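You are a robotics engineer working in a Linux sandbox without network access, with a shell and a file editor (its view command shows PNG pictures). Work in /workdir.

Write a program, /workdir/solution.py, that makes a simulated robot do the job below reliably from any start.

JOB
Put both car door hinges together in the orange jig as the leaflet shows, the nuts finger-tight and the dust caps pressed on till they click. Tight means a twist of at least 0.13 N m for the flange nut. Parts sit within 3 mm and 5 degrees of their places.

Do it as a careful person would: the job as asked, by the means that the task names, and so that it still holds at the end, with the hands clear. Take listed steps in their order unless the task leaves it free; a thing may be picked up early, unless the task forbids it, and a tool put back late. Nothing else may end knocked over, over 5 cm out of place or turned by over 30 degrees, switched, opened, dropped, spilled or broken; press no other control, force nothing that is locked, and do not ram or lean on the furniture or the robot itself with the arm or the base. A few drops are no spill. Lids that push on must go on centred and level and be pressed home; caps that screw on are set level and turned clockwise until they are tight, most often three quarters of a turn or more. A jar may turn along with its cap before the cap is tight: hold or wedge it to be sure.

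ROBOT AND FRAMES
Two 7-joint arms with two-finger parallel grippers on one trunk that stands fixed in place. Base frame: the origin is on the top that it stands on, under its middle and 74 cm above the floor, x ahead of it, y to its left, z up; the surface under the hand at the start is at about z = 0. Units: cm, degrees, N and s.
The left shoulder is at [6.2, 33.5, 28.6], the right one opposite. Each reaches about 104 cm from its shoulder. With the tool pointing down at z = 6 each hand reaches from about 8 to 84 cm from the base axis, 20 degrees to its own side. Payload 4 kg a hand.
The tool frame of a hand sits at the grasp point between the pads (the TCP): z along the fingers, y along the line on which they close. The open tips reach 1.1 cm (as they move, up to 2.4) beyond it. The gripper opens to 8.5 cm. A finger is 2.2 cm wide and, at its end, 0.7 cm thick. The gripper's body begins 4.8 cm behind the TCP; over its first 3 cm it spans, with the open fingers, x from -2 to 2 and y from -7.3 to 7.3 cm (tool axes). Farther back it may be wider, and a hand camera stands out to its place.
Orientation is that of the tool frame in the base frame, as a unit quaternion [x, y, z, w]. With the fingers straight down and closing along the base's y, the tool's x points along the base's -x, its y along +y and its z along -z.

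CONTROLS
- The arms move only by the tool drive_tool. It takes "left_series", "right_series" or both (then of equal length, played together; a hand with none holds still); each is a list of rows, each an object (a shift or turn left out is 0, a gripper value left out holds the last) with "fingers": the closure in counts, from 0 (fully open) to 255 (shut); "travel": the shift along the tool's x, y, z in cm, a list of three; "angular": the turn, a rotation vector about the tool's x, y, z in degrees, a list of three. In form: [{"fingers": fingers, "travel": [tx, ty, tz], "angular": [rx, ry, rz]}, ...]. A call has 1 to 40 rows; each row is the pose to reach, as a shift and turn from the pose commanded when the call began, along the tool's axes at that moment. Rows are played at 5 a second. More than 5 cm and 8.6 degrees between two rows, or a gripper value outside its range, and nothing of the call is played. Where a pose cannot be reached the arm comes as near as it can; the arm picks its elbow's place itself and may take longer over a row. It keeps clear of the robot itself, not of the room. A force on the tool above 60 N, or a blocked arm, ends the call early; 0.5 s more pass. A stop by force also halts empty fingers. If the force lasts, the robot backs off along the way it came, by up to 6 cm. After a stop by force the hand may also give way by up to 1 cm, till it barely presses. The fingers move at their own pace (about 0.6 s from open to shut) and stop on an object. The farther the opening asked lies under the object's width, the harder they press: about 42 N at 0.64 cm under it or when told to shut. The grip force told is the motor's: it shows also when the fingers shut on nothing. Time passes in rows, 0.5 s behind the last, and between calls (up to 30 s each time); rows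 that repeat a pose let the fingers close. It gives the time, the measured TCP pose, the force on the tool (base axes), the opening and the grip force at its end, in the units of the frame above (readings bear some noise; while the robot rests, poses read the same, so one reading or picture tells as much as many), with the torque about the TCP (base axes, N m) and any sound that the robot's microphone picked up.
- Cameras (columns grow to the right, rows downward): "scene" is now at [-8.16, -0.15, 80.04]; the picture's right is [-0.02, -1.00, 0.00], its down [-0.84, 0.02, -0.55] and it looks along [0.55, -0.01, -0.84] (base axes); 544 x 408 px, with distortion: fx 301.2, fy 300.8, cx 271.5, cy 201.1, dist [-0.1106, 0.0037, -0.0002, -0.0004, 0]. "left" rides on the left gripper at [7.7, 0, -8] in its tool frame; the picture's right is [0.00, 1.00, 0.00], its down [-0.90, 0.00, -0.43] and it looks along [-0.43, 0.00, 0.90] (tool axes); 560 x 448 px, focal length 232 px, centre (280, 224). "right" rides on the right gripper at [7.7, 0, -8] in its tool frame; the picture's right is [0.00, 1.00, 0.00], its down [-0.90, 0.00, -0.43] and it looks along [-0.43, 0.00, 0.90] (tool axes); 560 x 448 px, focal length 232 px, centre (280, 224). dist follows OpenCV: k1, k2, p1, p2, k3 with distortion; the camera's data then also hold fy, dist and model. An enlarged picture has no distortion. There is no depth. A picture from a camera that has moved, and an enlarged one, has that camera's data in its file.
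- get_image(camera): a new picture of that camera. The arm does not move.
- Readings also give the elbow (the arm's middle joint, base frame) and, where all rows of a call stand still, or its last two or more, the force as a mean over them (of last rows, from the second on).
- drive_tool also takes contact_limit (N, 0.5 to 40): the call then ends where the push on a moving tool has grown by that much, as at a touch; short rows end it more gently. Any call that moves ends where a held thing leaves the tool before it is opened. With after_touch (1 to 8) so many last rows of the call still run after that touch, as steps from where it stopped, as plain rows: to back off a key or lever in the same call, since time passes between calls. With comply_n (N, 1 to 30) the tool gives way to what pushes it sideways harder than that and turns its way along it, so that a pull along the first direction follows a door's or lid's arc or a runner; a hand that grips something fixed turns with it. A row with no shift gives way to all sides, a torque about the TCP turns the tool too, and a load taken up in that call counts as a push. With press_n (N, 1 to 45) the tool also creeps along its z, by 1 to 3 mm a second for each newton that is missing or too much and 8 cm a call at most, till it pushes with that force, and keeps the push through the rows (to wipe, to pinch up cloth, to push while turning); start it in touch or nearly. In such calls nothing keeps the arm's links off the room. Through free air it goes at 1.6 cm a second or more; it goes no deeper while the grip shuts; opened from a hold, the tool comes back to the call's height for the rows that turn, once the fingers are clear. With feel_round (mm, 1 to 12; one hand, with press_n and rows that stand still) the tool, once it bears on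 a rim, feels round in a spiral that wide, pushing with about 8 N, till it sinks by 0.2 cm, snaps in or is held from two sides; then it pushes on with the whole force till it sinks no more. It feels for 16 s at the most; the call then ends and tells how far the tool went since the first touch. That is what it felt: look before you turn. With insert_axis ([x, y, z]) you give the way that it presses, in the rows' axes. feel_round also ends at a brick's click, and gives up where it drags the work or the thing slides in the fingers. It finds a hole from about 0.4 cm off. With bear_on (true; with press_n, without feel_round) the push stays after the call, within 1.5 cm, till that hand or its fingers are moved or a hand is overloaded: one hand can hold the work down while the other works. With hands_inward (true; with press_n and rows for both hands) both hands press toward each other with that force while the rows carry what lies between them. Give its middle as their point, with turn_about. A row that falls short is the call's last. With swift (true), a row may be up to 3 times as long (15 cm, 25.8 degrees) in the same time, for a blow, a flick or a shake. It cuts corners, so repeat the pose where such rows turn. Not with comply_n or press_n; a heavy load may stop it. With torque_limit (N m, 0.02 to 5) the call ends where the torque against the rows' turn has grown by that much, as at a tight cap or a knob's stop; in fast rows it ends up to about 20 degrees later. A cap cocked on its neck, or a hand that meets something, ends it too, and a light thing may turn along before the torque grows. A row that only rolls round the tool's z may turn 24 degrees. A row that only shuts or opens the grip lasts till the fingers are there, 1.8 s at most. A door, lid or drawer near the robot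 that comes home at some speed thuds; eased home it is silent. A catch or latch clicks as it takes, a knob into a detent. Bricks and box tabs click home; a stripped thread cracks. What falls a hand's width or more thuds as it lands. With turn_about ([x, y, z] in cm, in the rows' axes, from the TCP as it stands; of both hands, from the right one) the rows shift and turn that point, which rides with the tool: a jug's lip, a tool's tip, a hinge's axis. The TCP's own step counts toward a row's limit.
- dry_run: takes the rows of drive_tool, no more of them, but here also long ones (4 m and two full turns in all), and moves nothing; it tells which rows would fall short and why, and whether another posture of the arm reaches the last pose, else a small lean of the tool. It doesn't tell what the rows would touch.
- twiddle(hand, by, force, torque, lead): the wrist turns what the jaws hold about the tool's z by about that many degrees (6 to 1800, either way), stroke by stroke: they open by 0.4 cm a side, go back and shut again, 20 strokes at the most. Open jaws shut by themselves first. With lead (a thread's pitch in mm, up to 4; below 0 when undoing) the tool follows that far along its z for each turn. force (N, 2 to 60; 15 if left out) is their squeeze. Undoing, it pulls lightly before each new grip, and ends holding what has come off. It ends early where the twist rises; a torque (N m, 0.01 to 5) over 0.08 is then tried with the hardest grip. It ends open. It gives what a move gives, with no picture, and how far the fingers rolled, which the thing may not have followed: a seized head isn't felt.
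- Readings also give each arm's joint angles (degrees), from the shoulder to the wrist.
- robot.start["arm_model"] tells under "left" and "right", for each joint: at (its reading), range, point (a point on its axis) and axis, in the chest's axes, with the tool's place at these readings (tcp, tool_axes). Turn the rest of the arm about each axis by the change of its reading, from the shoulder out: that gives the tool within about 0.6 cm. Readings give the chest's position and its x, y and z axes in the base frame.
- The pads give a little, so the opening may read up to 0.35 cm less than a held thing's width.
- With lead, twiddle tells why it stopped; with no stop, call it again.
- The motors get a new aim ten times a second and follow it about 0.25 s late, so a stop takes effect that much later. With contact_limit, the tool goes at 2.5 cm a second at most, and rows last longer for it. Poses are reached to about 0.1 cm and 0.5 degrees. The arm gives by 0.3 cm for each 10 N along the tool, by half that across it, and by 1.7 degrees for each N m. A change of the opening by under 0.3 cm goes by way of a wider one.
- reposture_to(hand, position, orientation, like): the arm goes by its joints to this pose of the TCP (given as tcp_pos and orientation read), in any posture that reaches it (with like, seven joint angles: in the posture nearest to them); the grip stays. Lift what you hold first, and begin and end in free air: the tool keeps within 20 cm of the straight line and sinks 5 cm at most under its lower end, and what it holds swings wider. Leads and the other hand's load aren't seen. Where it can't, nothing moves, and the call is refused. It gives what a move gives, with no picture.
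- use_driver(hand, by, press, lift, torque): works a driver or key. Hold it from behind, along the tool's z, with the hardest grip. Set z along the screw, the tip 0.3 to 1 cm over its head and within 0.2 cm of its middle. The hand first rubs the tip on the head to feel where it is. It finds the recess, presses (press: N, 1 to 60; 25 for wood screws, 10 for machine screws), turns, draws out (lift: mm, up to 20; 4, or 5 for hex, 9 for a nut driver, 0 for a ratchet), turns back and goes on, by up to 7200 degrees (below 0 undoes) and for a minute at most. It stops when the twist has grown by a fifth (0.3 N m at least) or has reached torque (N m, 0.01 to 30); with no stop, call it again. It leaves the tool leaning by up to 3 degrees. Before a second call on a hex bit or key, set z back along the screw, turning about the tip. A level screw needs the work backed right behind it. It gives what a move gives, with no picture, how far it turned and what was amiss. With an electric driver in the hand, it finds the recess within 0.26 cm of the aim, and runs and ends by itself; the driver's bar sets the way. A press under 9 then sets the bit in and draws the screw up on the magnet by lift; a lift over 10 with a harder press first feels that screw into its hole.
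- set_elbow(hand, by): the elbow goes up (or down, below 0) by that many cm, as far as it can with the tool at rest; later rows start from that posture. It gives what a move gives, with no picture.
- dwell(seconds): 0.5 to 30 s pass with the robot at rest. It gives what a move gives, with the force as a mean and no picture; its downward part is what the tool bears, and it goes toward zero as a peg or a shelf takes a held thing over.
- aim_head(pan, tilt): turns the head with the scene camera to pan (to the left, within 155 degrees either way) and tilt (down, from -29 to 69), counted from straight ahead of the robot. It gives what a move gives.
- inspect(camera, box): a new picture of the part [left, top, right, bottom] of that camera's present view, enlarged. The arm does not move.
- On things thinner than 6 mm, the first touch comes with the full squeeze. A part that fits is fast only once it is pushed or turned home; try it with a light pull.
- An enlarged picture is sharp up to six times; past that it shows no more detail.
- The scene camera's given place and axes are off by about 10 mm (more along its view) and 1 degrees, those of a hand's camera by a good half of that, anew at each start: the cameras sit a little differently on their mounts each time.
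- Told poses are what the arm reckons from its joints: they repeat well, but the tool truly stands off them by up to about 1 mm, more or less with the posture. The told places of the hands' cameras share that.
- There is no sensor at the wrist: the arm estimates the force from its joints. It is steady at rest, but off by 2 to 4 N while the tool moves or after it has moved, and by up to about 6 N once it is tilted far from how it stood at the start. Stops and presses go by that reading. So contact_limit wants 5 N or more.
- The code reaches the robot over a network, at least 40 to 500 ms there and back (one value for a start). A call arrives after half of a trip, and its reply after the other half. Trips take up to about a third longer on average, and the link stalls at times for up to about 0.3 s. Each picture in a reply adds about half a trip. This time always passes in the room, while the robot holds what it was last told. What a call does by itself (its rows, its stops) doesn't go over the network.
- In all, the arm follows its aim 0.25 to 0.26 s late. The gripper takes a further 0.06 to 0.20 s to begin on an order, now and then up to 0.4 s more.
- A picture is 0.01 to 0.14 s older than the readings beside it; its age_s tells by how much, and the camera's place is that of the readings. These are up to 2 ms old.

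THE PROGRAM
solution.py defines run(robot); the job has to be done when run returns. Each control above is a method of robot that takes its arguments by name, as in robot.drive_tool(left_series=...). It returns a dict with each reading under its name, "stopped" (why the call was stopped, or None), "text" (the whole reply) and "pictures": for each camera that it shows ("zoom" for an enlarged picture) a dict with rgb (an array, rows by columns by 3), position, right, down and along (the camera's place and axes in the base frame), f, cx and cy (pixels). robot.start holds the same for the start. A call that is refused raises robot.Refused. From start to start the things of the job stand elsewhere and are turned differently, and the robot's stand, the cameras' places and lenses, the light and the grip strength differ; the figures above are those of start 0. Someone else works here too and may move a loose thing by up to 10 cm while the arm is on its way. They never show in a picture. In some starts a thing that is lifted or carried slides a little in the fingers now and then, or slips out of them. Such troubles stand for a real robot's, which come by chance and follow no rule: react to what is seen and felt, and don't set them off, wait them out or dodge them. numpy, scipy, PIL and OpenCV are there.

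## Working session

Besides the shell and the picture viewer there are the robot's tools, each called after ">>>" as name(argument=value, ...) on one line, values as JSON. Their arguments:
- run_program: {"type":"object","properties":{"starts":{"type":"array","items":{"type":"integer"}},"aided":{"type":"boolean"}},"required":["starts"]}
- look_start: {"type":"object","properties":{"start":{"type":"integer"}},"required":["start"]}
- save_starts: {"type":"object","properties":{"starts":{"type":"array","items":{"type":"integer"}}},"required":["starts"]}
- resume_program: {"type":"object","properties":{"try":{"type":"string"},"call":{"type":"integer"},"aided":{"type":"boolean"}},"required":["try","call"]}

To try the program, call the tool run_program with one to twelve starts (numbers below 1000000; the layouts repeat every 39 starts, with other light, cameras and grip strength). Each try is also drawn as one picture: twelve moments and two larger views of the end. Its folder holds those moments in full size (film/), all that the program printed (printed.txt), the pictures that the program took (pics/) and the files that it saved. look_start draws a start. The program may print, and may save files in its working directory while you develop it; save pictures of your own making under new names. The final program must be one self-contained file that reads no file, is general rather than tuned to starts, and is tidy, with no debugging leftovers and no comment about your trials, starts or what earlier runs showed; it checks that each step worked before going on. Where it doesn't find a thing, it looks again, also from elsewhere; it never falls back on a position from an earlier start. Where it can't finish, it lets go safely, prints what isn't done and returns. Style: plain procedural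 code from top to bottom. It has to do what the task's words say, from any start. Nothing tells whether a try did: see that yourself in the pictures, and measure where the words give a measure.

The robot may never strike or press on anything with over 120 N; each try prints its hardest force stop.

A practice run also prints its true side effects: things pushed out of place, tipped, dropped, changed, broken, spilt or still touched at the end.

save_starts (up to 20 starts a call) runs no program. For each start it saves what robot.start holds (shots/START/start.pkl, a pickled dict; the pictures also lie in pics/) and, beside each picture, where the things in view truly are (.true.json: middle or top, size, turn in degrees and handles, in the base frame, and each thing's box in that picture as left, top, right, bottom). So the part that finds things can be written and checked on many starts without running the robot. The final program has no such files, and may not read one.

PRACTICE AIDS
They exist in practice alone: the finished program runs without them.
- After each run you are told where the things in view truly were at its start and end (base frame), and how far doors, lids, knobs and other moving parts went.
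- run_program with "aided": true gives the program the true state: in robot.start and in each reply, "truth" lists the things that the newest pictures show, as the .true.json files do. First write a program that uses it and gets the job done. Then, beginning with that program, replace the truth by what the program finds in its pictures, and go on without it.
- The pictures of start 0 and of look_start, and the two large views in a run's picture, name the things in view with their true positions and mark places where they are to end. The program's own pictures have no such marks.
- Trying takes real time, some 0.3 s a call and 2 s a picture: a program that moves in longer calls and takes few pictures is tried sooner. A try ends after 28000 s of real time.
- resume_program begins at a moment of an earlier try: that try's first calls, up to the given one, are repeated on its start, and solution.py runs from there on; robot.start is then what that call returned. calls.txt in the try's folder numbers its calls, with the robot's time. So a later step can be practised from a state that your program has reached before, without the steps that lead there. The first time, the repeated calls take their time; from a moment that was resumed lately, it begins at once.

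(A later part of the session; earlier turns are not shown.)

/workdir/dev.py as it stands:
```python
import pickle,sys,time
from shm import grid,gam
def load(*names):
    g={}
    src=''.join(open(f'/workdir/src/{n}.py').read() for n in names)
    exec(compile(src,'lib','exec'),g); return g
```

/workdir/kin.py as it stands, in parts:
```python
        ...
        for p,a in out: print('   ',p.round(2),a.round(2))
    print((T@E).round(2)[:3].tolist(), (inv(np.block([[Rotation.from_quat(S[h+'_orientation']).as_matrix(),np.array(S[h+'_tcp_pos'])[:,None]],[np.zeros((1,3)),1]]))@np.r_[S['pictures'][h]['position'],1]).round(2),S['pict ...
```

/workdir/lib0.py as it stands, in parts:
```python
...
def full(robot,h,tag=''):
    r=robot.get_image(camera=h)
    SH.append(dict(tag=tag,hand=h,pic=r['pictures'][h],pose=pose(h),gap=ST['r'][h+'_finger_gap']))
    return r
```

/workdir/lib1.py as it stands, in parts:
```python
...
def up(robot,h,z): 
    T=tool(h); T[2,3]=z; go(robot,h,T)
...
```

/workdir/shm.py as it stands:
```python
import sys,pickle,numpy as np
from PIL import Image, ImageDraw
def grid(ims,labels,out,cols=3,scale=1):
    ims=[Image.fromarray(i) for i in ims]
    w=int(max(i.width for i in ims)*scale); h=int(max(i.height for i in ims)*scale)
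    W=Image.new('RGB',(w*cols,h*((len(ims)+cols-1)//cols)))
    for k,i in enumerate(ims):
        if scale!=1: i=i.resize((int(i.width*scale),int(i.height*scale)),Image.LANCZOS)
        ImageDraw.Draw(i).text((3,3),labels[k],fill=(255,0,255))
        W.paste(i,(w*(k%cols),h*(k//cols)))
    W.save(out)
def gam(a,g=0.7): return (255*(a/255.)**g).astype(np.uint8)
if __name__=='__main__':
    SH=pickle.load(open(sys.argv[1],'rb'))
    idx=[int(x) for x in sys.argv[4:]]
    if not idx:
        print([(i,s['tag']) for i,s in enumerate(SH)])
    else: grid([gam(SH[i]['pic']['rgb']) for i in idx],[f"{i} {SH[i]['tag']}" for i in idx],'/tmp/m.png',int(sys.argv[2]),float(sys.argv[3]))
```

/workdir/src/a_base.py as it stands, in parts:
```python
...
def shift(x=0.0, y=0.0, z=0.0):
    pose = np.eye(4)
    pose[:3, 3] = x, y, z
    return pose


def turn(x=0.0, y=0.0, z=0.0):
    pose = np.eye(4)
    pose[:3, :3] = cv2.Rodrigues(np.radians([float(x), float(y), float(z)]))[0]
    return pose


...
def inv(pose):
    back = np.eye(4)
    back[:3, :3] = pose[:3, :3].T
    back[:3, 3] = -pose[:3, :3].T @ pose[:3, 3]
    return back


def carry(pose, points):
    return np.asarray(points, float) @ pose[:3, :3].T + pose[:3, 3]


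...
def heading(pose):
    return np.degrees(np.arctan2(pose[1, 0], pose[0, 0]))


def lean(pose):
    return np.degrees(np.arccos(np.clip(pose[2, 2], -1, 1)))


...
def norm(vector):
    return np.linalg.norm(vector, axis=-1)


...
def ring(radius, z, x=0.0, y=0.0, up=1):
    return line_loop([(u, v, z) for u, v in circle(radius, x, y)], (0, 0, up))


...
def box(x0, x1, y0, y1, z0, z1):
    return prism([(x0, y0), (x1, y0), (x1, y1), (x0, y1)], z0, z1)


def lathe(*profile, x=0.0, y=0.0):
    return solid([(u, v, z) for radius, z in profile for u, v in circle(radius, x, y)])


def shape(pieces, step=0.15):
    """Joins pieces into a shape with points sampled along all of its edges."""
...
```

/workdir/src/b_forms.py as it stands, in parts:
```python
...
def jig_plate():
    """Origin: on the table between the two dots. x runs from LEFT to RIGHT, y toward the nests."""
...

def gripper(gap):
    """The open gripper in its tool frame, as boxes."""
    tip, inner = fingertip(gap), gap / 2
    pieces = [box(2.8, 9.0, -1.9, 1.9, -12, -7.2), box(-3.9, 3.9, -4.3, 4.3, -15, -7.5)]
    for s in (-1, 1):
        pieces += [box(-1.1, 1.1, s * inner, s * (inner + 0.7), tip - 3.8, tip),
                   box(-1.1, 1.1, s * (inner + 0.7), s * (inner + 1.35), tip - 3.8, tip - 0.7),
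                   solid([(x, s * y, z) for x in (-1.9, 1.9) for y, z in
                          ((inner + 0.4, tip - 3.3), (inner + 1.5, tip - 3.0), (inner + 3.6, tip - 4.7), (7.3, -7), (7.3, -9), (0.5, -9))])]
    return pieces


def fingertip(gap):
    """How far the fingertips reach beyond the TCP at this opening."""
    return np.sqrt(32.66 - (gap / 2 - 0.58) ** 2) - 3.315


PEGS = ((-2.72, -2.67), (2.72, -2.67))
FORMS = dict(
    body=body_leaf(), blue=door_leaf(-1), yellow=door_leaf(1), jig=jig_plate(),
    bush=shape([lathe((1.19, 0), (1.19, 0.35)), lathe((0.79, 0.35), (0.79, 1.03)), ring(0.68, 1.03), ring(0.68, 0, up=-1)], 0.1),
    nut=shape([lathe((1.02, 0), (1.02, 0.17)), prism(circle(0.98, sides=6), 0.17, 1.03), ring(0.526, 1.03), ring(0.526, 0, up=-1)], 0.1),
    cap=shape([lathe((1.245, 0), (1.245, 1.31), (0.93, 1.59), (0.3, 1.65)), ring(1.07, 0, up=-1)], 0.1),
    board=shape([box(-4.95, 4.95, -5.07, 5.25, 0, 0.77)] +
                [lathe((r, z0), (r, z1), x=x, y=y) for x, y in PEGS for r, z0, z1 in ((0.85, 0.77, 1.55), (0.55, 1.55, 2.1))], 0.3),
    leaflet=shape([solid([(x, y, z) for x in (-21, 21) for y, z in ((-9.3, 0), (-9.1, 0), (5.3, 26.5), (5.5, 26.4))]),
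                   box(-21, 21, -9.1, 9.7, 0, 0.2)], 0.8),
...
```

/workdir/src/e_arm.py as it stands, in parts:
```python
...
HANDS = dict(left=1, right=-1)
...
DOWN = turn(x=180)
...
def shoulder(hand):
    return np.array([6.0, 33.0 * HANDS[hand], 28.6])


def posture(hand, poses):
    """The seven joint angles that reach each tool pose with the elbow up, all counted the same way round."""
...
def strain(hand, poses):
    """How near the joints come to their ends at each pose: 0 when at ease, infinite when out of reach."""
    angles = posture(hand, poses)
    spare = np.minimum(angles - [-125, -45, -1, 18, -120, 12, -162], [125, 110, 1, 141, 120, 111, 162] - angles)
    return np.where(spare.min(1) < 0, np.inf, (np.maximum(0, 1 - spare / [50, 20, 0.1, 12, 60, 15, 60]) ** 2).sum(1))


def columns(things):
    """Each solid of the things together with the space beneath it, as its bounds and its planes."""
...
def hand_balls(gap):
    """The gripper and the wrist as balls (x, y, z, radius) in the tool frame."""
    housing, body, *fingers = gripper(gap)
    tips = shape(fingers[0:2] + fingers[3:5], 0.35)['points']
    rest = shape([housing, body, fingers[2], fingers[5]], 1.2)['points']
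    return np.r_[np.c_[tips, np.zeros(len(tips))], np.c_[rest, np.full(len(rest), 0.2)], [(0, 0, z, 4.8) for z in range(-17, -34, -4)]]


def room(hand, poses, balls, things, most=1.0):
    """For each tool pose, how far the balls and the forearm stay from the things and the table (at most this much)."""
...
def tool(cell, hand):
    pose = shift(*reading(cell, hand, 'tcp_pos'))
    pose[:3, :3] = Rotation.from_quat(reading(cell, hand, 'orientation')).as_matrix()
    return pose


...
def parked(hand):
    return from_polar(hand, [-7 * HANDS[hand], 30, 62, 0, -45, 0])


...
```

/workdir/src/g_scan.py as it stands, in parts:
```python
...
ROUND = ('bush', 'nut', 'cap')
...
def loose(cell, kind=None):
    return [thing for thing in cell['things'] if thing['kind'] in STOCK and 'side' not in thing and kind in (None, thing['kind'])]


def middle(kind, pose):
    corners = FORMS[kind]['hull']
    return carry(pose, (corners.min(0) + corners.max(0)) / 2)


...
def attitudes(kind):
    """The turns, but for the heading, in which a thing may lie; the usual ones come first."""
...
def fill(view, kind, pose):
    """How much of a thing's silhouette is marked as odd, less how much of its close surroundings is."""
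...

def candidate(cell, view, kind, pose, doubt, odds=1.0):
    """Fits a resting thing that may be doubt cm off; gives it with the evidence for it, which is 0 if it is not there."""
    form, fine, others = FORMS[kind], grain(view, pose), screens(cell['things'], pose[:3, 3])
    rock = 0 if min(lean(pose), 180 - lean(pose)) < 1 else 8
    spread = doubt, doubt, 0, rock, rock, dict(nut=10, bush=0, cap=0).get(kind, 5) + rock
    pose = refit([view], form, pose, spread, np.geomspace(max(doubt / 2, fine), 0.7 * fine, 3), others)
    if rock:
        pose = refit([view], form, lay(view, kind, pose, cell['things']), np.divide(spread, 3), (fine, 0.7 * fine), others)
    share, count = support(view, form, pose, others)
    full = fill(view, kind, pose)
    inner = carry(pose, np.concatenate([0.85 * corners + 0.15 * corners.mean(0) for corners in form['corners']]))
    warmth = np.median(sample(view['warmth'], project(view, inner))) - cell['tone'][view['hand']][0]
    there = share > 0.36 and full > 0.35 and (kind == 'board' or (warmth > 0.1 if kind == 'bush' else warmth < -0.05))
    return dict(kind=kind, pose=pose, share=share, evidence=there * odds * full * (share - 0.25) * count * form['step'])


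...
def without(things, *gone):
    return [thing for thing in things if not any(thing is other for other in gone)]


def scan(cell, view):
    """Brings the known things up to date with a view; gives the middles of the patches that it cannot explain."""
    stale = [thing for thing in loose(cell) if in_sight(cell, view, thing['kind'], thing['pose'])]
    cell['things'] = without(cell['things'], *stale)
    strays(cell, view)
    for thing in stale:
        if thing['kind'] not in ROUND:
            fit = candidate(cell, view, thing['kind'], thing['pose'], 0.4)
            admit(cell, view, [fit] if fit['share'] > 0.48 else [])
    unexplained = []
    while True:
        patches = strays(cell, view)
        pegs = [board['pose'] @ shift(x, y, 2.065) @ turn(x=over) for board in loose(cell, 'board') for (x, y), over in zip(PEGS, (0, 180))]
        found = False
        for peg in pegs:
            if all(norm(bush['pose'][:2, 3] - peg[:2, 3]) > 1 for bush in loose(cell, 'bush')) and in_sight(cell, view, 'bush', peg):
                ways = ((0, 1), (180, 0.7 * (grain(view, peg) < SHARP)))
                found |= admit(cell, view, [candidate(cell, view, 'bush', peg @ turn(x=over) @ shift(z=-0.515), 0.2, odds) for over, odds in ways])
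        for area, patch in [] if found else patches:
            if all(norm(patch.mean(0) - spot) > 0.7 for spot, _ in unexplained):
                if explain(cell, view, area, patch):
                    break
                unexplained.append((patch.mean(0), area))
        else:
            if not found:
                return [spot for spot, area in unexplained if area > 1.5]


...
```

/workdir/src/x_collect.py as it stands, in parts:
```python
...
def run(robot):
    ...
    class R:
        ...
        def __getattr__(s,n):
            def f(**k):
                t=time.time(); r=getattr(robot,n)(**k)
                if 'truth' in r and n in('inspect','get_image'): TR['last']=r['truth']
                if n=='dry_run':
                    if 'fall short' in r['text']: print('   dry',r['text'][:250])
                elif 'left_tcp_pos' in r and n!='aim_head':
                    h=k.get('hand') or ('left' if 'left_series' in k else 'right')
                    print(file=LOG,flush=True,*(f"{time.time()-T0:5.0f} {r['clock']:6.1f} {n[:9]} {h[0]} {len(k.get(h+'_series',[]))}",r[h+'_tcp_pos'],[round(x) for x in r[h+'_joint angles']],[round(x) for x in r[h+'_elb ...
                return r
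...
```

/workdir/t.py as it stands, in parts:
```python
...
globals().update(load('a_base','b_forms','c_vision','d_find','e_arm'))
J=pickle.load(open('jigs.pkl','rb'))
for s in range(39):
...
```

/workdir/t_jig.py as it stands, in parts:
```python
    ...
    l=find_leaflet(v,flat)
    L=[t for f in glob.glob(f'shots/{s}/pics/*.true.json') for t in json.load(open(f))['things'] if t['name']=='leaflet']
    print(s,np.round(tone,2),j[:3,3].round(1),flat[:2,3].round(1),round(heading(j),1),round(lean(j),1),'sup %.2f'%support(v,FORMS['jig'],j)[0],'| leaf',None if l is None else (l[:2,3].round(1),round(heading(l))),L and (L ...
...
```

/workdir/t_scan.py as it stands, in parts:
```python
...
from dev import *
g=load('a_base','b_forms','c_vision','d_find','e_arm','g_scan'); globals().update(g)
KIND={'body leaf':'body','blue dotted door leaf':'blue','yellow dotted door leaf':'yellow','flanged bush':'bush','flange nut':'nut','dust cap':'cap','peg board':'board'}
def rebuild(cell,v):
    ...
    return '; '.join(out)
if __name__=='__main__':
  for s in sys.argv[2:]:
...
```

```bash
cd /workdir && export OMP_NUM_THREADS=1 OPENBLAS_NUM_THREADS=1 && python3 - <<'E'
p='/workdir/src/g_scan.py'; s=open(p).read()
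s=s.replace("def candidate(cell, view, kind, pose, doubt, odds=1.0):","def candidate(cell, view, kind, pose, doubt, odds=1.0, pegged=False):")
s=s.replace("    full = fill(view, kind, pose)\n","    full = 1.0 if pegged else fill(view, kind, pose)\n")
s=s.replace("there = share > 0.36 and full","there = share > (0.48 if kind == 'cap' else 0.38) and full")
s=s.replace("shift(z=-0.515), 0.2, odds) for","shift(z=-0.515), 0.2, odds, True) for")
open(p,'w').write(s)
p='/workdir/src/b_forms.py'; s=open(p).read()
s=s.replace("""    board=shape([box(-4.95, 4.95, -5.07, 5.25, 0, 0.77)] +
                [lathe((r, z0), (r, z1), x=x, y=y) for x, y in PEGS for r, z0, z1 in ((0.85, 0.77, 1.55), (0.55, 1.55, 2.1))], 0.3),
""","")
s=s.replace("jig=jig_plate(),","jig=jig_plate(), board=peg_board(),")
s=s.replace("def gripper(gap)",'''def peg_board():
    """Of the pegs only the tops count as edges, since bushes may hide the rest."""
    plate = box(-4.95, 4.95, -5.07, 5.25, 0, 0.77)
    whole = shape([plate] + [lathe((r, z0), (r, z1), x=x, y=y) for x, y in PEGS for r, z0, z1 in ((0.85, 0.77, 1.55), (0.55, 1.55, 2.1))])
    return shape([plate] + [ring(0.55, 2.1, x, y) for x, y in PEGS], 0.3) | {key: whole[key] for key in ('solids', 'corners', 'hull', 'balls')}


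def gripper(gap)''')
open(p,'w').write(s)
E
cat > src/h_plan.py <<'E'


# ---------------------------------------------------------------- choosing grasps

HOVER = 8.0
SPINS = np.arange(0, 360, 15)
# The middle of the two faces, the directions to close along (None: any), the width, how far the tips go beyond, a penalty.
PINCHES = dict(
    body=[((x, 2.47, 2.9), (90, 270), 0.58, 0.75, abs(x) / 4) for x in (0, -1.9, 1.9)] +
         [((0, 2.47, 2.9), (0, 180), 6.32, 0.75, 3), ((0, 2.47, 1.5), (0, 180), 6.32, 0.3, 5), ((0, 0, 2.7), None, 1.18, 0.75, 6)],
    bush=[((0, 0, 0.75), None, 1.58, 0.3, 0), ((0, 0, 0.18), None, 2.38, 0.35, 1)],
    nut=[((0, 0, 0.72), range(30, 360, 60), 1.7, 0.2, 0), ((0, 0, 0.5), None, 2.04, 0.3, 3)],
    cap=[((0, 0, 0.8), None, 2.49, 0.3, 0)],
    **{kind: [((4.07 * s, y, 3.2), (0, 180), 0.6, 0.9, abs(y + 1.4) / 2) for y in (-1.4, -3.3)] +
             [((4.07 * s, -1.89, z), (90, 270), 5.32, 0.75, 8 - 1.5 * z) for z in (3.2, 1.6)] +
             [((0, 0, 0.9), (90 - 19 * s, 270 - 19 * s), 2.89, 0.5, 8)] for kind, s in (('blue', -1), ('yellow', 1))})


def grasps(part, tilts):
    """Ways to pinch a part with the tool tilted about the closing line: the tool's poses, the widths and the costs."""
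    pose, found = part['pose'], []
    level = np.degrees(np.arctan2(pose[2, 0], -pose[2, 1])) if 1 < lean(pose) < 179 else 0
    for centre, angles, width, depth, penalty in PINCHES[part['kind']]:
        variants = [(tilt, aside, back) for tilt in tilts for aside in (0, 0.7 * np.sign(tilt))[:1 + (tilt != 0)]
                    for back in np.arange(0, depth + (0.21 if tilt else 0.01), 0.15)]
        local = np.array([turn(y=tilt) @ shift(-aside, 0, depth - back - fingertip(width)) for tilt, aside, back in variants])
        costs = np.array([penalty + abs(aside) + 6 * back for _, aside, back in variants])
        for angle in level + SPINS if angles is None else angles:
            across = pose[:3, :3] @ turn(z=angle)[:3, 0]
            if abs(across[2]) < 0.2:
                frame = shift(*carry(pose, centre))
                down = across * across[2] - (0, 0, 1)
                frame[:3, :3] = np.c_[np.cross(across, down / norm(down)), across, down / norm(down)]
                found.append((frame @ local, np.full(len(local), width), costs))
    return [np.concatenate(column) for column in zip(*found)] if found else (np.zeros((0, 4, 4)), np.zeros(0), np.zeros(0))


def slant_cost(cosines):
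    slants = np.degrees(np.arccos(np.clip(cosines, -1, 1)))
    return np.where(slants > 61, np.inf, (slants / 25) ** 2)


def reach_cost(hand, poses, start):
    """What it costs to work at these tool poses and above them, coming from start."""
    return 2 * np.maximum(strain(hand, poses), strain(hand, shift(z=HOVER) @ poses)) \
        + np.abs(posture(hand, poses) - posture(hand, start[None])).max(1) / 90


def squeeze_cost(hand, poses, width, gap, things):
    """What it costs that the hand, open or shut, comes close to things at these poses; infinite where it touches them."""
    costs = np.full(len(poses), np.inf)
    clear = room(hand, poses, np.r_[hand_balls(gap), hand_balls(round(width + 0.12, 2))], things, 0.1) > 0.03
    if clear.any():
        costs[clear] = 25 * (0.4 - room(hand, shift(z=0.5) @ poses[clear], hand_balls(gap), things, 0.4))
    return costs


def plan(cell, part, goals, tilts=(0,), hands=None, ghosts=()):
    """The cheapest way to pinch a part and to hold it at one of the goals (pose, cost), or None."""
    poses, widths, costs = grasps(part, tilts)
    if not len(poses) or not goals:
        return None
    targets, extras = (np.array(column) for column in zip(*goals))
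    holds = inv(part['pose']) @ poses
    ups = np.unique(targets[:, 2, :3].round(3), axis=0)
    costs = costs + slant_cost(-poses[:, 2, 2]) + slant_cost((-holds[:, :3, 2] @ ups.T).max(1))
    options = []
    for hand in hands or cell['hands']:
        totals = costs + reach_cost(hand, poses, tool(cell, hand)) + 1.5 * (hand != cell['working'])
        options += [(totals[k], hand, k) for k in np.flatnonzero(np.isfinite(totals)) if (hand, *poses[k].round().ravel()) not in cell['barred']]
    things, best = [*cell['things'], *ghosts], dict(cost=np.inf)
    for cost, hand, k in sorted(options)[:2500]:
        if cost >= best['cost'] - 0.5:
            break
        if carry(inv(holds[k]), FORMS[part['kind']]['hull'])[:, 2].min() < -4.2:
            continue
        squeeze, gap = min((squeeze_cost(hand, poses[k:k + 1], widths[k], gap, things)[0], gap)
                           for gap in np.round(widths[k] + np.array([0.9, 0.55]), 2))
        places = targets @ holds[k]
        able = np.flatnonzero((np.abs(places[:, 2, 1]) < 0.2) & (places[:, 2, 2] < -0.48))
        if cost + squeeze >= best['cost'] or not len(able):
            continue
        totals = cost + squeeze + extras[able] + reach_cost(hand, places[able], poses[k])
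        first = np.argsort(totals)[:24]
        first = first[totals[first] < best['cost']]
        if len(first):
            totals = totals[first] + squeeze_cost(hand, places[able[first]], widths[k], gap, without(things, part))
            if totals.min() < best['cost']:
                best = dict(cost=totals.min(), hand=hand, part=part, grasp=poses[k], width=widths[k], gap=gap,
                            place=places[able[first[totals.argmin()]]], hold=inv(holds[k]))
    return best if 'hand' in best else None


def free_spots(cell, hand):
    """A few open places on the table, near the jig, where this hand works with ease, each with its cost."""
    grid = np.stack(np.meshgrid(np.arange(-42.0, 43, 2), np.arange(-26.0, 27, 2), 0), -1).reshape(-1, 3)
    spots = carry(cell['jig']['pose'], grid[(grid[:, :2] > cell['table'][0] + 10).all(1)])
    clear = np.full(len(spots), 11.0)
    for _, _, planes in columns(cell['things']):
        clear = np.minimum(clear, (spots @ planes[:, :3].T + planes[:, 3]).max(1))
    for spot in cell['unexplained']:
        clear = np.minimum(clear, norm(spots - spot) - 2)
    strains = {other: strain(other, np.array([shift(*spot + (0, 0, 5)) @ turn(z=np.degrees(np.arctan2(*(spot - shoulder(other))[1::-1])) + 180) @ DOWN
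                                              for spot in spots])) for other in cell['hands']}
    costs = np.where(clear > 5, 0.8 * (11 - clear), np.inf) + 0.08 * norm(spots - cell['jig']['pose'][:3, 3]) \
        + 2 * strains[hand] + np.minimum(np.max(list(strains.values()), axis=0), 3)
    chosen = []
    while len(chosen) < 3 and np.isfinite(costs.min()):
        chosen.append((spots[costs.argmin()], costs.min()))
        costs[norm(spots - chosen[-1][0]) < 8] = np.inf
    return chosen


def plan_hop(cell, part, up):
    """A plan to set the part down in the open, standing nearer to the way that has the given axis of it up; or None."""
    kind, options = part['kind'], []
    if kind in ROUND:
        stances = [[turn(x=0 if up[2] > 0 else 180)], [turn(x=90) @ turn(z=spin) for spin in SPINS], [turn(x=180 if up[2] > 0 else 0)]]
    else:
        stances = [[attitude] for attitude in sorted(attitudes(kind), key=lean)]
    for stance in stances:
        if part['pose'][2, :3] @ up - 0.3 < stance[0][2, :3] @ up and max(part['pose'][2, :3] @ way[2, :3] for way in stance) > -0.45:
            centred = [way @ shift(*-middle(kind, np.eye(4))) for way in stance]
            resting = [shift(z=-carry(way, FORMS[kind]['hull'])[:, 2].min()) @ way for way in centred]
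            for hand in cell['hands']:
                goals = [(shift(*spot + (0, 0, drop)) @ turn(z=yaw) @ way, cost + 5 * drop) for spot, cost in free_spots(cell, hand)
                         for drop in (0, 0.3, 0.6) for yaw in range(0, 360, 30) for way in resting]
                options += [plan(cell, part, goals, range(-60, 61, 10), [hand])]
            if any(options):
                return min(filter(None, options), key=lambda job: job['cost'])
    return None


# ---------------------------------------------------------------- where the parts belong

PIN = 4.955, 3.363
# For each step of the leaflet: its name, the kinds for the left and the right hinge, and the part's place over the pin's axis.
STEPS = (('body leaf', ('body', 'body'), shift(z=2.216)),
         ('lower bush', ('bush', 'bush'), shift(z=3.27)),
         ('door leaf', ('blue', 'yellow'), shift(z=3.62)),
         ('upper bush', ('bush', 'bush'), shift(z=5.44) @ turn(x=180)),
         ('flange nut', ('nut', 'nut'), shift(z=5.44)),
         ('dust cap', ('cap', 'cap'), shift(z=5.7)))


def fitted(cell, side):
    return [thing for thing in cell['things'] if thing.get('side') == side]


def seat(cell, side, place):
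    """The pose of a part that has this place on the left (-1) or the right (1) hinge."""
    pin = cell['jig']['pose'] @ shift(side * PIN[0], PIN[1])
    if fitted(cell, side):
        pin[:2, 3] = fitted(cell, side)[0]['pose'][:2, 3]
    return pin @ place


def plan_fit(cell, part, goal):
    """A plan to take a part that stands the right way up straight to its goal with the tool pointing down, or None.

    An upper bush is let go just above its seat, since the fingers that hold its flange meet the door leaf first."""
    if part['pose'][2, 2] * goal[2, 2] < 0.995:
        return None
    goal = shift(z=0.25 * (goal[2, 2] < 0)) @ goal
    return plan(cell, part, [(goal @ turn(z=spin), 0) for spin in (SPINS if part['kind'] in ROUND else [0])])
E
cat > t_plan.py <<'E'
import pickle,glob,json,numpy as np,sys,time
from dev import *
g=load('a_base','b_forms','c_vision','d_find','e_arm','g_scan','h_plan'); globals().update(g)
KIND={'body leaf':'body','blue dotted door leaf':'blue','yellow dotted door leaf':'yellow','flanged bush':'bush','flange nut':'nut','dust cap':'cap','peg board':'board'}
J=pickle.load(open('jigs.pkl','rb'))
def world(s):
    T=[]
    for f in glob.glob(f'shots/{s}/pics/*.true.json')+glob.glob(f'shots/{s}/*.true.json'):
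        for t in json.load(open(f))['things']:
            if all(t['name']!=u['name'] or norm(np.subtract(t['centre'],u['centre']))>1 for u in T): T.append(t)
    jig=J[s]; jig=shift(*jig[:2,3])@turn(z=heading(jig))
    cell=dict(things=[dict(kind='post', pose=np.eye(4))] + [dict(kind='base', pose=shift(*shoulder(hand)[:2])) for hand in HANDS],working=None,barred=set(),unexplained=[],table=np.array([[-65,-33],[65,52.]]),told={})
    cell['jig']=dict(kind='jig',pose=jig); wall=jig@shift(y=52)
    cell['things']+=[cell['jig'],dict(kind='wall',pose=wall)]
    cell['hands']=[hand for hand in HANDS if carry(inv(wall), shoulder(hand))[1] < -18]
    for h in HANDS:
        cell['told'][h+'_tcp_pos']=parked(h)[:3,3]; cell['told'][h+'_orientation']=Rotation.from_matrix(parked(h)[:3,:3]).as_quat()
    for t in T:
        if t['name']=='leaflet': cell['things'].append(dict(kind='leaflet',pose=shift(*t['centre'][:2])@turn(z=t['yaw'])))
        if t['name'] not in KIND: continue
        k=KIND[t['name']]; tl=180-t['tilt'] if k=='bush' else t['tilt']
        R=turn(z=t['yaw']+(30 if k=='nut' else 0))@turn(x=tl)
        if 10<tl<170:
            d=carry(inv(jig),t['centre']); R=turn(z=heading(jig)+(0 if d[1]<0 and abs(d[0])<12 else 90*np.sign(d[0])))@turn(x=tl)
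        P=shift(*t['centre'])@R@shift(*-middle(k,np.eye(4)))
        low=carry(P,FORMS[k]['hull'])[:,2].min(); P=shift(z=min((0,.77,1.02,1.55),key=lambda z:abs(z-low))-low)@P
        cell['things'].append(dict(kind=k,pose=P))
    for b in loose(cell,'bush'):
        for bo in loose(cell,'board'):
            for x,y in PEGS:
                q=carry(bo['pose'],(x,y,0))
                if norm(q[:2]-b['pose'][:2,3])<.5: b['pose'][:2,3]=q[:2]
    return cell
if __name__=='__main__':
  for s in map(int,sys.argv[1:]):
    cell=world(s); out=[]; t0=time.time()
    for name,kinds,place in STEPS:
        for side,kind in zip((-1,1),kinds):
            goal=seat(cell,side,place)
            parts=sorted(loose(cell,kind),key=lambda p:(p['pose'][2,2]*goal[2,2]<.9,norm(p['pose'][:3,3]-goal[:3,3])))
            if kind=='bush': parts=[p for p in parts if p['pose'][2,2]*goal[2,2]>.9]
            if not parts: out.append(kind+':-'); cell['things'].append(dict(kind=kind,pose=goal,side=side)); continue
            part=parts[0]; txt=kind+':'
            for k in range(5):
                job=plan_fit(cell,part,goal)
                if job: txt+=f"{job['hand'][0]}{job['cost']:.0f}"+(f"w{job['width']}" if job['width'] not in(.58,.6,1.58,2.38,1.7,2.49) else '')+('t' if job['gap']-job['width']<.7 else ''); break
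                job=plan_hop(cell,part,goal[2,:3])
                if not job: txt+='FAIL'; break
                P=job['place']@job['hold']; low=carry(P,FORMS[kind]['hull'])[:,2].min(); part['pose']=shift(z=-low)@P
                txt+=f"[{job['hand'][0]}{job['cost']:.0f} w{job['width']} {180-lean(job['grasp']):.0f}/{180-lean(job['place']):.0f} d{low:.1f}]"
            part['pose']=goal; part['side']=side; out.append(txt)
    print(s,' '.join(out),f'{time.time()-t0:.0f}s',flush=True)
E
python3 -c "
import pickle; J=pickle.load(open('/workdir/jigs.pkl','rb')); print(type(J), J[0])"; ls shots/0 shots/0/*/ | head -20; python3 t_plan.py 1 2 0 21
```

```text
<class 'dict'> [[ 9.99988930e-01  4.70539569e-03  0.00000000e+00  5.48332551e+01]
 [-4.70539569e-03  9.99988930e-01  0.00000000e+00 -1.07125515e+01]
 [ 0.00000000e+00  0.00000000e+00  1.00000000e+00  0.00000000e+00]
 [ 0.00000000e+00  0.00000000e+00  0.00000000e+00  1.00000000e+00]]
shots/0:
pics
start.pkl

shots/0/pics/:
000_left.json
000_left.png
000_left.true.json
000_right.json
000_right.png
000_right.true.json
000_scene.json
000_scene.png
000_scene.true.json
1 body:r5 body:r6 bush:l3 bush:FAIL blue:r3 yellow:l3 bush:r4 bush:FAIL nut:r6w2.04 nut:l2 cap:FAIL cap:l3 2s
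2 body:l6 body:r7 bush:r3 bush:l3 blue:l3 yellow:l4 bush:r4 bush:l4 nut:r2 nut:FAIL cap:r2 cap:l3 1s
0 body:r5 body:FAIL bush:r7 bush:FAIL blue:r3 yellow:r4 bush:r4 bush:FAIL nut:r3 nut:FAIL cap:r2 cap:r3 1s
21 body:l6 body:r7 bush:FAIL bush:l3 blue:l3 yellow:l3 bush:FAIL bush:r7 nut:l2 nut:FAIL cap:l3 cap:FAIL 1s
```

```bash
cd /workdir && export OMP_NUM_THREADS=1 OPENBLAS_NUM_THREADS=1 && cat > t.py <<'E'
from t_plan import *
cell=world(21)
for t in cell['things']: print(t['kind'],t['pose'][:3,3].round(2),round(lean(t['pose'])))
print(free_spots(cell,'left'))
for part in loose(cell,'bush')+loose(cell,'nut'):
    poses,w,c=grasps(part,(0,))
    print(part['kind'],[(w[k],c[k],round(room('left',poses[k:k+1],hand_balls(round(w[k]+.9,2)),cell['things'])[0],2),round(room('left',poses[k:k+1],hand_balls(round(w[k]+.12,2)),cell['things'])[0],2)) for k in (0,1,2,-3,-2,-1)], reach_cost('left',poses,tool(cell,'left')).min(),reach_cost('right',poses,tool(cell,'right')).min())
E
python3 t.py | sed 's/np.float64//g'
```

```text
post [0. 0. 0.] 0
base [ 6. 33.  0.] 0
base [  6. -33.   0.] 0
jig [26.92  4.67  0.  ] 0
wall [78.91  5.56  0.  ] 0
body [44.13 40.94  0.  ] 0
blue [36.21  9.97  0.  ] 0
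bush [17.48 39.61  1.55] 0
bush [19.34 34.5   2.58] 180
body [ 36.42 -42.64   0.  ] 0
yellow [ 36.63 -14.23   0.  ] 0
bush [ 30.4  -28.3    1.55] 0
bush [ 32.3  -33.4    2.58] 180
nut [25.4  38.3   0.77] 0
cap [20.2  18.4   1.65] 180
nut [37.3 -3.   0. ] 0
cap [12.5 -6.7  0. ] 0
leaflet [55.6  7.6  0. ] 0
board [20.92 37.97  0.  ] 0
[]Traceback (most recent call last):
  File "/workdir/t.py", line 7, in <module>
    print(part['kind'],[(w[k],c[k],round(room('left',poses[k:k+1],hand_balls(round(w[k]+.9,2)),cell['things'])[0],2),round(room('left',poses[k:k+1],hand_balls(round(w[k]+.12,2)),cell['things'])[0],2)) for k in (0,1,2,-3,-2,-1)], reach_cost('left',poses,tool(cell,'left')).min(),reach_cost('right',poses,tool(cell,'right')).min())
                                         ~~~~^^^^^^^^^^^^^^^^^^^^^^^^^^^^^^^^^^^^^^^^^^^^^^^^^^^^^^^^^^^^^^^^^
  File "lib", line 501, in room
    return umr_minimum(a, axis, None, out, keepdims, initial, where)
ValueError: zero-size array to reduction operation minimum which has no identity
```

```bash
cd /workdir && export OMP_NUM_THREADS=1 OPENBLAS_NUM_THREADS=1 && sed -i 's/\[1::-1\])) + 180) @ DOWN/[1::-1]))) @ DOWN/' src/h_plan.py && cat > t.py <<'E'
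from t_plan import *
cell=world(21)
print(free_spots(cell,'left'))
for part in loose(cell,'bush')+loose(cell,'nut'):
    poses,w,c=grasps(part,(0,)); n=len(w)
    print(part['kind'],[(w[k],c[k].round(1),round(room('left',poses[k:k+1],hand_balls(round(w[k]+.9,2)),cell['things'])[0],2),round(room('left',poses[k:k+1],hand_balls(round(w[k]+.12,2)),cell['things'])[0],2)) for k in (0,1,2,n-3,n-2,n-1)], reach_cost('left',poses,tool(cell,'left')).min(),reach_cost('right',poses,tool(cell,'right')).min())
E
python3 t.py | sed 's/np.float64//g';python3 t_plan.py 1 2 0 21
```

```text
[(array([ 43.46561686, -27.05318127,   0.        ]), (2.865548851443254)), (array([16.95271439,  2.49450904,  0.        ]), (3.560049816077746)), (array([34.53663577, 26.80100424,  0.        ]), (5.004373416985298))]
bush [((1.58), (0.0), (-3.59), (-3.59)), ((1.58), (0.9), (-3.59), (-3.59)), ((1.58), (1.8), (-3.59), (-3.59)), ((2.38), (1.0), (-2.89), (-2.89)), ((2.38), (1.9), (-2.89), (-2.89)), ((2.38), (2.8), (-2.89), (-2.89))] inf inf
bush [((1.58), (0.0), (-3.43), (-3.43)), ((1.58), (0.9), (-3.43), (-3.43)), ((1.58), (1.8), (-3.43), (-3.43)), ((2.38), (1.0), (-2.34), (-2.34)), ((2.38), (1.9), (-2.34), (-2.34)), ((2.38), (2.8), (-2.34), (-2.34))] inf 0.8097322447410901
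bush [((1.58), (0.0), (0.13), (0.08)), ((1.58), (0.9), (0.28), (0.08)), ((1.58), (1.8), (0.43), (0.08)), ((2.38), (1.0), (0.47), (0.08)), ((2.38), (1.9), (0.47), (0.08)), ((2.38), (2.8), (0.47), (0.08))] 0.6810594065899994 inf
bush [((1.58), (0.0), (0.07), (-0.32)), ((1.58), (0.9), (0.07), (-0.32)), ((1.58), (1.8), (0.07), (-0.32)), ((2.38), (1.0), (0.47), (0.08)), ((2.38), (1.9), (0.47), (0.08)), ((2.38), (2.8), (0.47), (0.08))] inf 4.025443397350738
nut [((1.7), (0.0), (0.39), (0.06)), ((1.7), (0.9), (0.45), (0.06)), ((1.7), (0.0), (0.39), (0.06)), ((2.04), (3.0), (0.25), (0.08)), ((2.04), (3.9), (0.4), (0.15)), ((2.04), (4.8), (0.47), (0.15))] inf inf
nut [((1.7), (0.0), (0.24), (0.06)), ((1.7), (0.9), (0.28), (0.06)), ((1.7), (0.0), (0.24), (0.06)), ((2.04), (3.0), (-0.04), (-0.09)), ((2.04), (3.9), (0.08), (0.06)), ((2.04), (4.8), (0.14), (0.15))] 0.4666094851219561 0.5067009306652143
1 body:r5 body:r6 bush:l3 bush:[r7 w1.58 10/10 d0.0]l3 blue:r3 yellow:l3 bush:r4 bush:[l7 w2.38 10/10 d0.0]l4 nut:r6w2.04 nut:l2 cap:[l8 w2.49 10/10 d-0.0]l2 cap:l3 12s
2 body:l6 body:r7 bush:r3 bush:l3 blue:l3 yellow:l4 bush:r4 bush:l4 nut:r2 nut:[r6 w1.7 10/10 d0.0]r2 cap:r2 cap:l3 1s
0 body:r5 body:[r11 w6.32 30/30 d-0.0]r4 bush:r7 bush:[r7 w1.58 20/20 d-0.0]r3 blue:r3 yellow:r4 bush:r4 bush:[r8 w2.38 20/20 d-0.0]r3 nut:r3 nut:[r4 w1.7 10/10 d0.0]r2 cap:r2 cap:r3 2s
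21 body:l6 body:r7 bush:[r10 w1.58 20/20 d-0.0]r3 bush:l3 blue:l3 yellow:l3 bush:[r7 w2.38 10/10 d0.0]l4 bush:r7 nut:l2 nut:[r7 w1.7 10/10 d-0.0]r3 cap:l3 cap:[l15 w2.49 40/50 d0.0][l16 w2.49 30/60 d0.0]r3 13s
```

```bash
cd /workdir && export OMP_NUM_THREADS=1 OPENBLAS_NUM_THREADS=1 && (python3 t_plan.py $(seq 3 20) > /tmp/o1 & python3 t_plan.py $(seq 22 38) > /tmp/o2; wait; cat /tmp/o1 /tmp/o2 | sed 's/ d-\?0.0//g')
```

```text
3 body:l4 body:l4 bush:r3 bush:- blue:l7w5.32 yellow:l4 bush:r3 bush:- nut:r2 nut:r3 cap:r2 cap:[l7 w2.49 20/20]r2 2s
4 body:r5 body:l5 bush:r3 bush:l3 blue:r4 yellow:l4 bush:r4 bush:l4 nut:r2 nut:[r11 w1.7 30/30]l2 cap:[r6 w2.49 10/10]l2 cap:[r6 w2.49 10/10]l2 8s
5 body:l4 body:[l7 w0.58 10/10]r5 bush:l3 bush:[r6 w1.58 10/10]l3 blue:l4 yellow:r6 bush:r4 bush:[l7 w2.38 10/10]l3 nut:r3 nut:[l7 w1.7 10/10]l3 cap:r2 cap:l2 8s
6 body:l7w6.32 body:r8 bush:l6 bush:- blue:- yellow:[r10 w0.6 30/30]l4 bush:[l6 w2.38 10/10]l3 bush:r4 nut:l3 nut:[l4 w1.7 10/10]r2 cap:l2 cap:r3 4s
7 body:l4 body:l8 bush:l4 bush:l3 blue:l3 yellow:l3 bush:l4 bush:[l7 w2.38 10/10]l4 nut:r3 nut:[l8 w1.7 20/20]l2 cap:r2 cap:r4 3s
8 body:l6 body:l7 bush:r10t bush:[l7 w1.58 10/10]l2 blue:r3 yellow:l4 bush:r4 bush:r7 nut:r2 nut:l2 cap:[r6 w2.49 20/20]r2 cap:l3 4s
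9 body:l6 body:[l13 w1.18 30/30]l4 bush:[l5 w1.58 10/10]l2 bush:l3 blue:l3 yellow:l4 bush:[l5 w2.38 10/10]l4 bush:l7 nut:l3 nut:[l4 w1.7 10/10]l2 cap:[l5 w2.49 20/20]l2 cap:l2 2s
10 body:[l6 w0.58 20/20]l5 body:[l13 w6.32 40/40]l6 bush:l2 bush:- blue:[l4 w0.6 10/10]l4 yellow:l4 bush:l4 bush:l3 nut:l3 nut:[l9 w1.7 30/30]l2 cap:l3 cap:l3 1s
11 body:l5 body:r7 bush:r3 bush:[l7 w1.58 10/10]l3 blue:r4 yellow:l3 bush:r4 bush:[l8 w2.38 20/20]l4 nut:l2 nut:[r6 w1.7 10/10]l3 cap:l3 cap:r3 5s
12 body:l5 body:r11w1.18 bush:l3 bush:r5 blue:r4 yellow:r2 bush:r4 bush:l4 nut:r2 nut:l2 cap:r2 cap:r4 1s
13 body:l7 body:l5 bush:l4 bush:- blue:[r12 w5.32 10/10]l8 yellow:r3 bush:[r9 w2.38 20/20]r3 bush:l4 nut:r2 nut:r2 cap:r2 cap:r3 6s
14 body:l11w1.18 body:l5 bush:l3 bush:l3 blue:[r8 w0.6 10/10]r4 yellow:l3 bush:l4 bush:l4 nut:[l7 w1.7 10/10]l2 nut:l3 cap:l2 cap:r2 2s
15 body:l4 body:l8 bush:r3 bush:r5 blue:[r6 w0.6 10/10]l3 yellow:l5 bush:r4 bush:r5 nut:r3 nut:l3 cap:[r6 w2.49 10/10]l2 cap:[r6 w2.49 10/10]l2 4s
16 body:r6 body:l5 bush:r3 bush:[l8 w1.58 10/10]l3 blue:l4 yellow:l3 bush:r4 bush:[r8 w2.38 20/20]l4 nut:l2 nut:r2 cap:r3 cap:r4 6s
17 body:r4 body:r6 bush:r3 bush:l3 blue:r3 yellow:l3 bush:r4 bush:l4 nut:r2 nut:[r7 w1.7 10/10]r2 cap:r2 cap:[r12 w2.49 20/20]l2 9s
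18 body:r6 body:l5 bush:r3 bush:l3 blue:r3 yellow:r3 bush:r4 bush:[l6 w2.38 10/10]l4 nut:l2 nut:r3 cap:r2 cap:r3 2s
19 body:r5 body:r4 bush:r4 bush:l3 blue:r3 yellow:l5 bush:r4 bush:l4 nut:l2 nut:[l6 w1.7 10/10]l2 cap:r2 cap:r2 1s
20 body:r4 body:l4 bush:[l7 w1.58 10/10]r2 bush:r4 blue:r3 yellow:r4 bush:r4 bush:[l8 w2.38 20/20]l3 nut:l3 nut:l2 cap:l2 cap:r4 5s
22 body:l5 body:l5 bush:r3 bush:r4 blue:r5 yellow:l4 bush:r4 bush:r4 nut:l5t nut:[r8 w1.7 20/20]l2 cap:l2 cap:r2 3s
23 body:l5 body:l5 bush:r3 bush:r3 blue:l4 yellow:l4 bush:r4 bush:r4 nut:r3 nut:[l8 w1.7 20/20]r2 cap:l3 cap:[l7 w2.49 10/10]l3 4s
24 body:l4 body:[l7 w0.58 10/10]l5 bush:r3 bush:l3 blue:r3 yellow:l3 bush:r4 bush:[l8 w2.38 10/10]r3 nut:[r7 w1.7 10/10]r2 nut:r4 cap:r2 cap:r3 6s
25 body:r5 body:r5 bush:l3 bush:r3 blue:l3 yellow:l2 bush:r4 bush:l4 nut:l3 nut:r3 cap:l3 cap:r5 1s
26 body:l4 body:l5 bush:r3 bush:[l9 w1.58 10/10]l3 blue:r3 yellow:l3 bush:r4 bush:- nut:l2 nut:[r6 w1.7 0/0]l2 cap:r3 cap:FAIL 7s
27 body:l4 body:[r14 w6.32 30/30]r5 bush:r3 bush:l3 blue:[r7 w0.6 10/10]r4 yellow:r3 bush:r4 bush:l4 nut:l3 nut:[l7 w1.7 20/20]r3 cap:l3 cap:[r14 w2.49 40/50][l8 w2.49 10/10][l6 w2.49 10/10][l8 w2.49 10/10][l6 w2.49 10/10] 13s
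28 body:[r11 w6.32 20/20]l5 body:l5 bush:r6 bush:l3 blue:r3 yellow:r3 bush:r4 bush:r7 nut:[l6 w1.7 10/10]r2 nut:[r12 w2.04 30/17]r3 cap:r3 cap:r3 4s
29 body:l6 body:r6 bush:r3 bush:[l8 w1.58 10/10]l3 blue:r4 yellow:[r6 w0.6 10/10]l3 bush:r4 bush:[l7 w2.38 10/10]l3 nut:r2 nut:[l13 w1.7 40/40]l2 cap:[r6 w2.49 10/10]l2 cap:r4 12s
30 body:l10w1.18 body:l6 bush:r3 bush:l3 blue:r4 yellow:l3 bush:r4 bush:[l7 w2.38 10/10]l3 nut:r2 nut:l3 cap:l2 cap:l3 3s
31 body:r6 body:l6 bush:r3 bush:r4 blue:l4 yellow:l4 bush:r4 bush:r5 nut:l2 nut:l3 cap:r2 cap:r2 1s
32 body:r4 body:l7 bush:r3 bush:[l7 w1.58 10/10]l3 blue:l3 yellow:l4 bush:r4 bush:[r8 w2.38 10/10]r4 nut:l2 nut:- cap:l3 cap:[r6 w2.49 10/10]r3 7s
33 body:r7 body:r4 bush:[r7 w1.58 10/10]r3 bush:l3 blue:r3 yellow:r5 bush:[r6 w2.38 10/10]r4 bush:r7 nut:r2 nut:[r6 w1.7 20/20]r3 cap:l3 cap:[l13 w2.49 40/50][r18 w2.49 40/50 d0.3]l2 8s
34 body:r5 body:r7 bush:[r7 w1.58 20/20]r2 bush:[r8 w1.58 20/20]r3 blue:r3 yellow:r4 bush:[r6 w2.38 20/20]r3 bush:[r9 w2.38 20/20]r3 nut:r2 nut:[r9 w1.7 30/30]r2 cap:r3 cap:r3 2s
35 body:r6 body:r5 bush:r3 bush:l3 blue:r3 yellow:l3 bush:r4 bush:[l6 w2.38 10/10]l4 nut:l3 nut:l3 cap:l3 cap:l3 2s
36 body:r5 body:l6 bush:l3 bush:[r7 w1.58 10/10]l4 blue:[r7 w0.6 20/20]r4 yellow:r3 bush:[r6 w2.38 10/10]r4 bush:l4 nut:r3 nut:[r24 w2.04 30/60][l21 w2.04 40/50 d0.6]r3 cap:r2 cap:l3 12s
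37 body:r7 body:r7 bush:l3 bush:[r8 w1.58 10/10]r3 blue:l3 yellow:l4 bush:[r7 w2.38 10/10]r4 bush:l4 nut:r3 nut:l15t cap:r3 cap:[r15 w2.49 40/50][r6 w2.49 0/0][r16 w2.49 40/50]r3 15s
38 body:l7 body:l5 bush:r3 bush:[l7 w1.58 10/10]r3 blue:[l10 w5.32 10/10]l3 yellow:l3 bush:r4 bush:[l8 w2.38 20/20]r5 nut:r2 nut:l2 cap:l2 cap:[l6 w2.49 10/10]l3 8s
```

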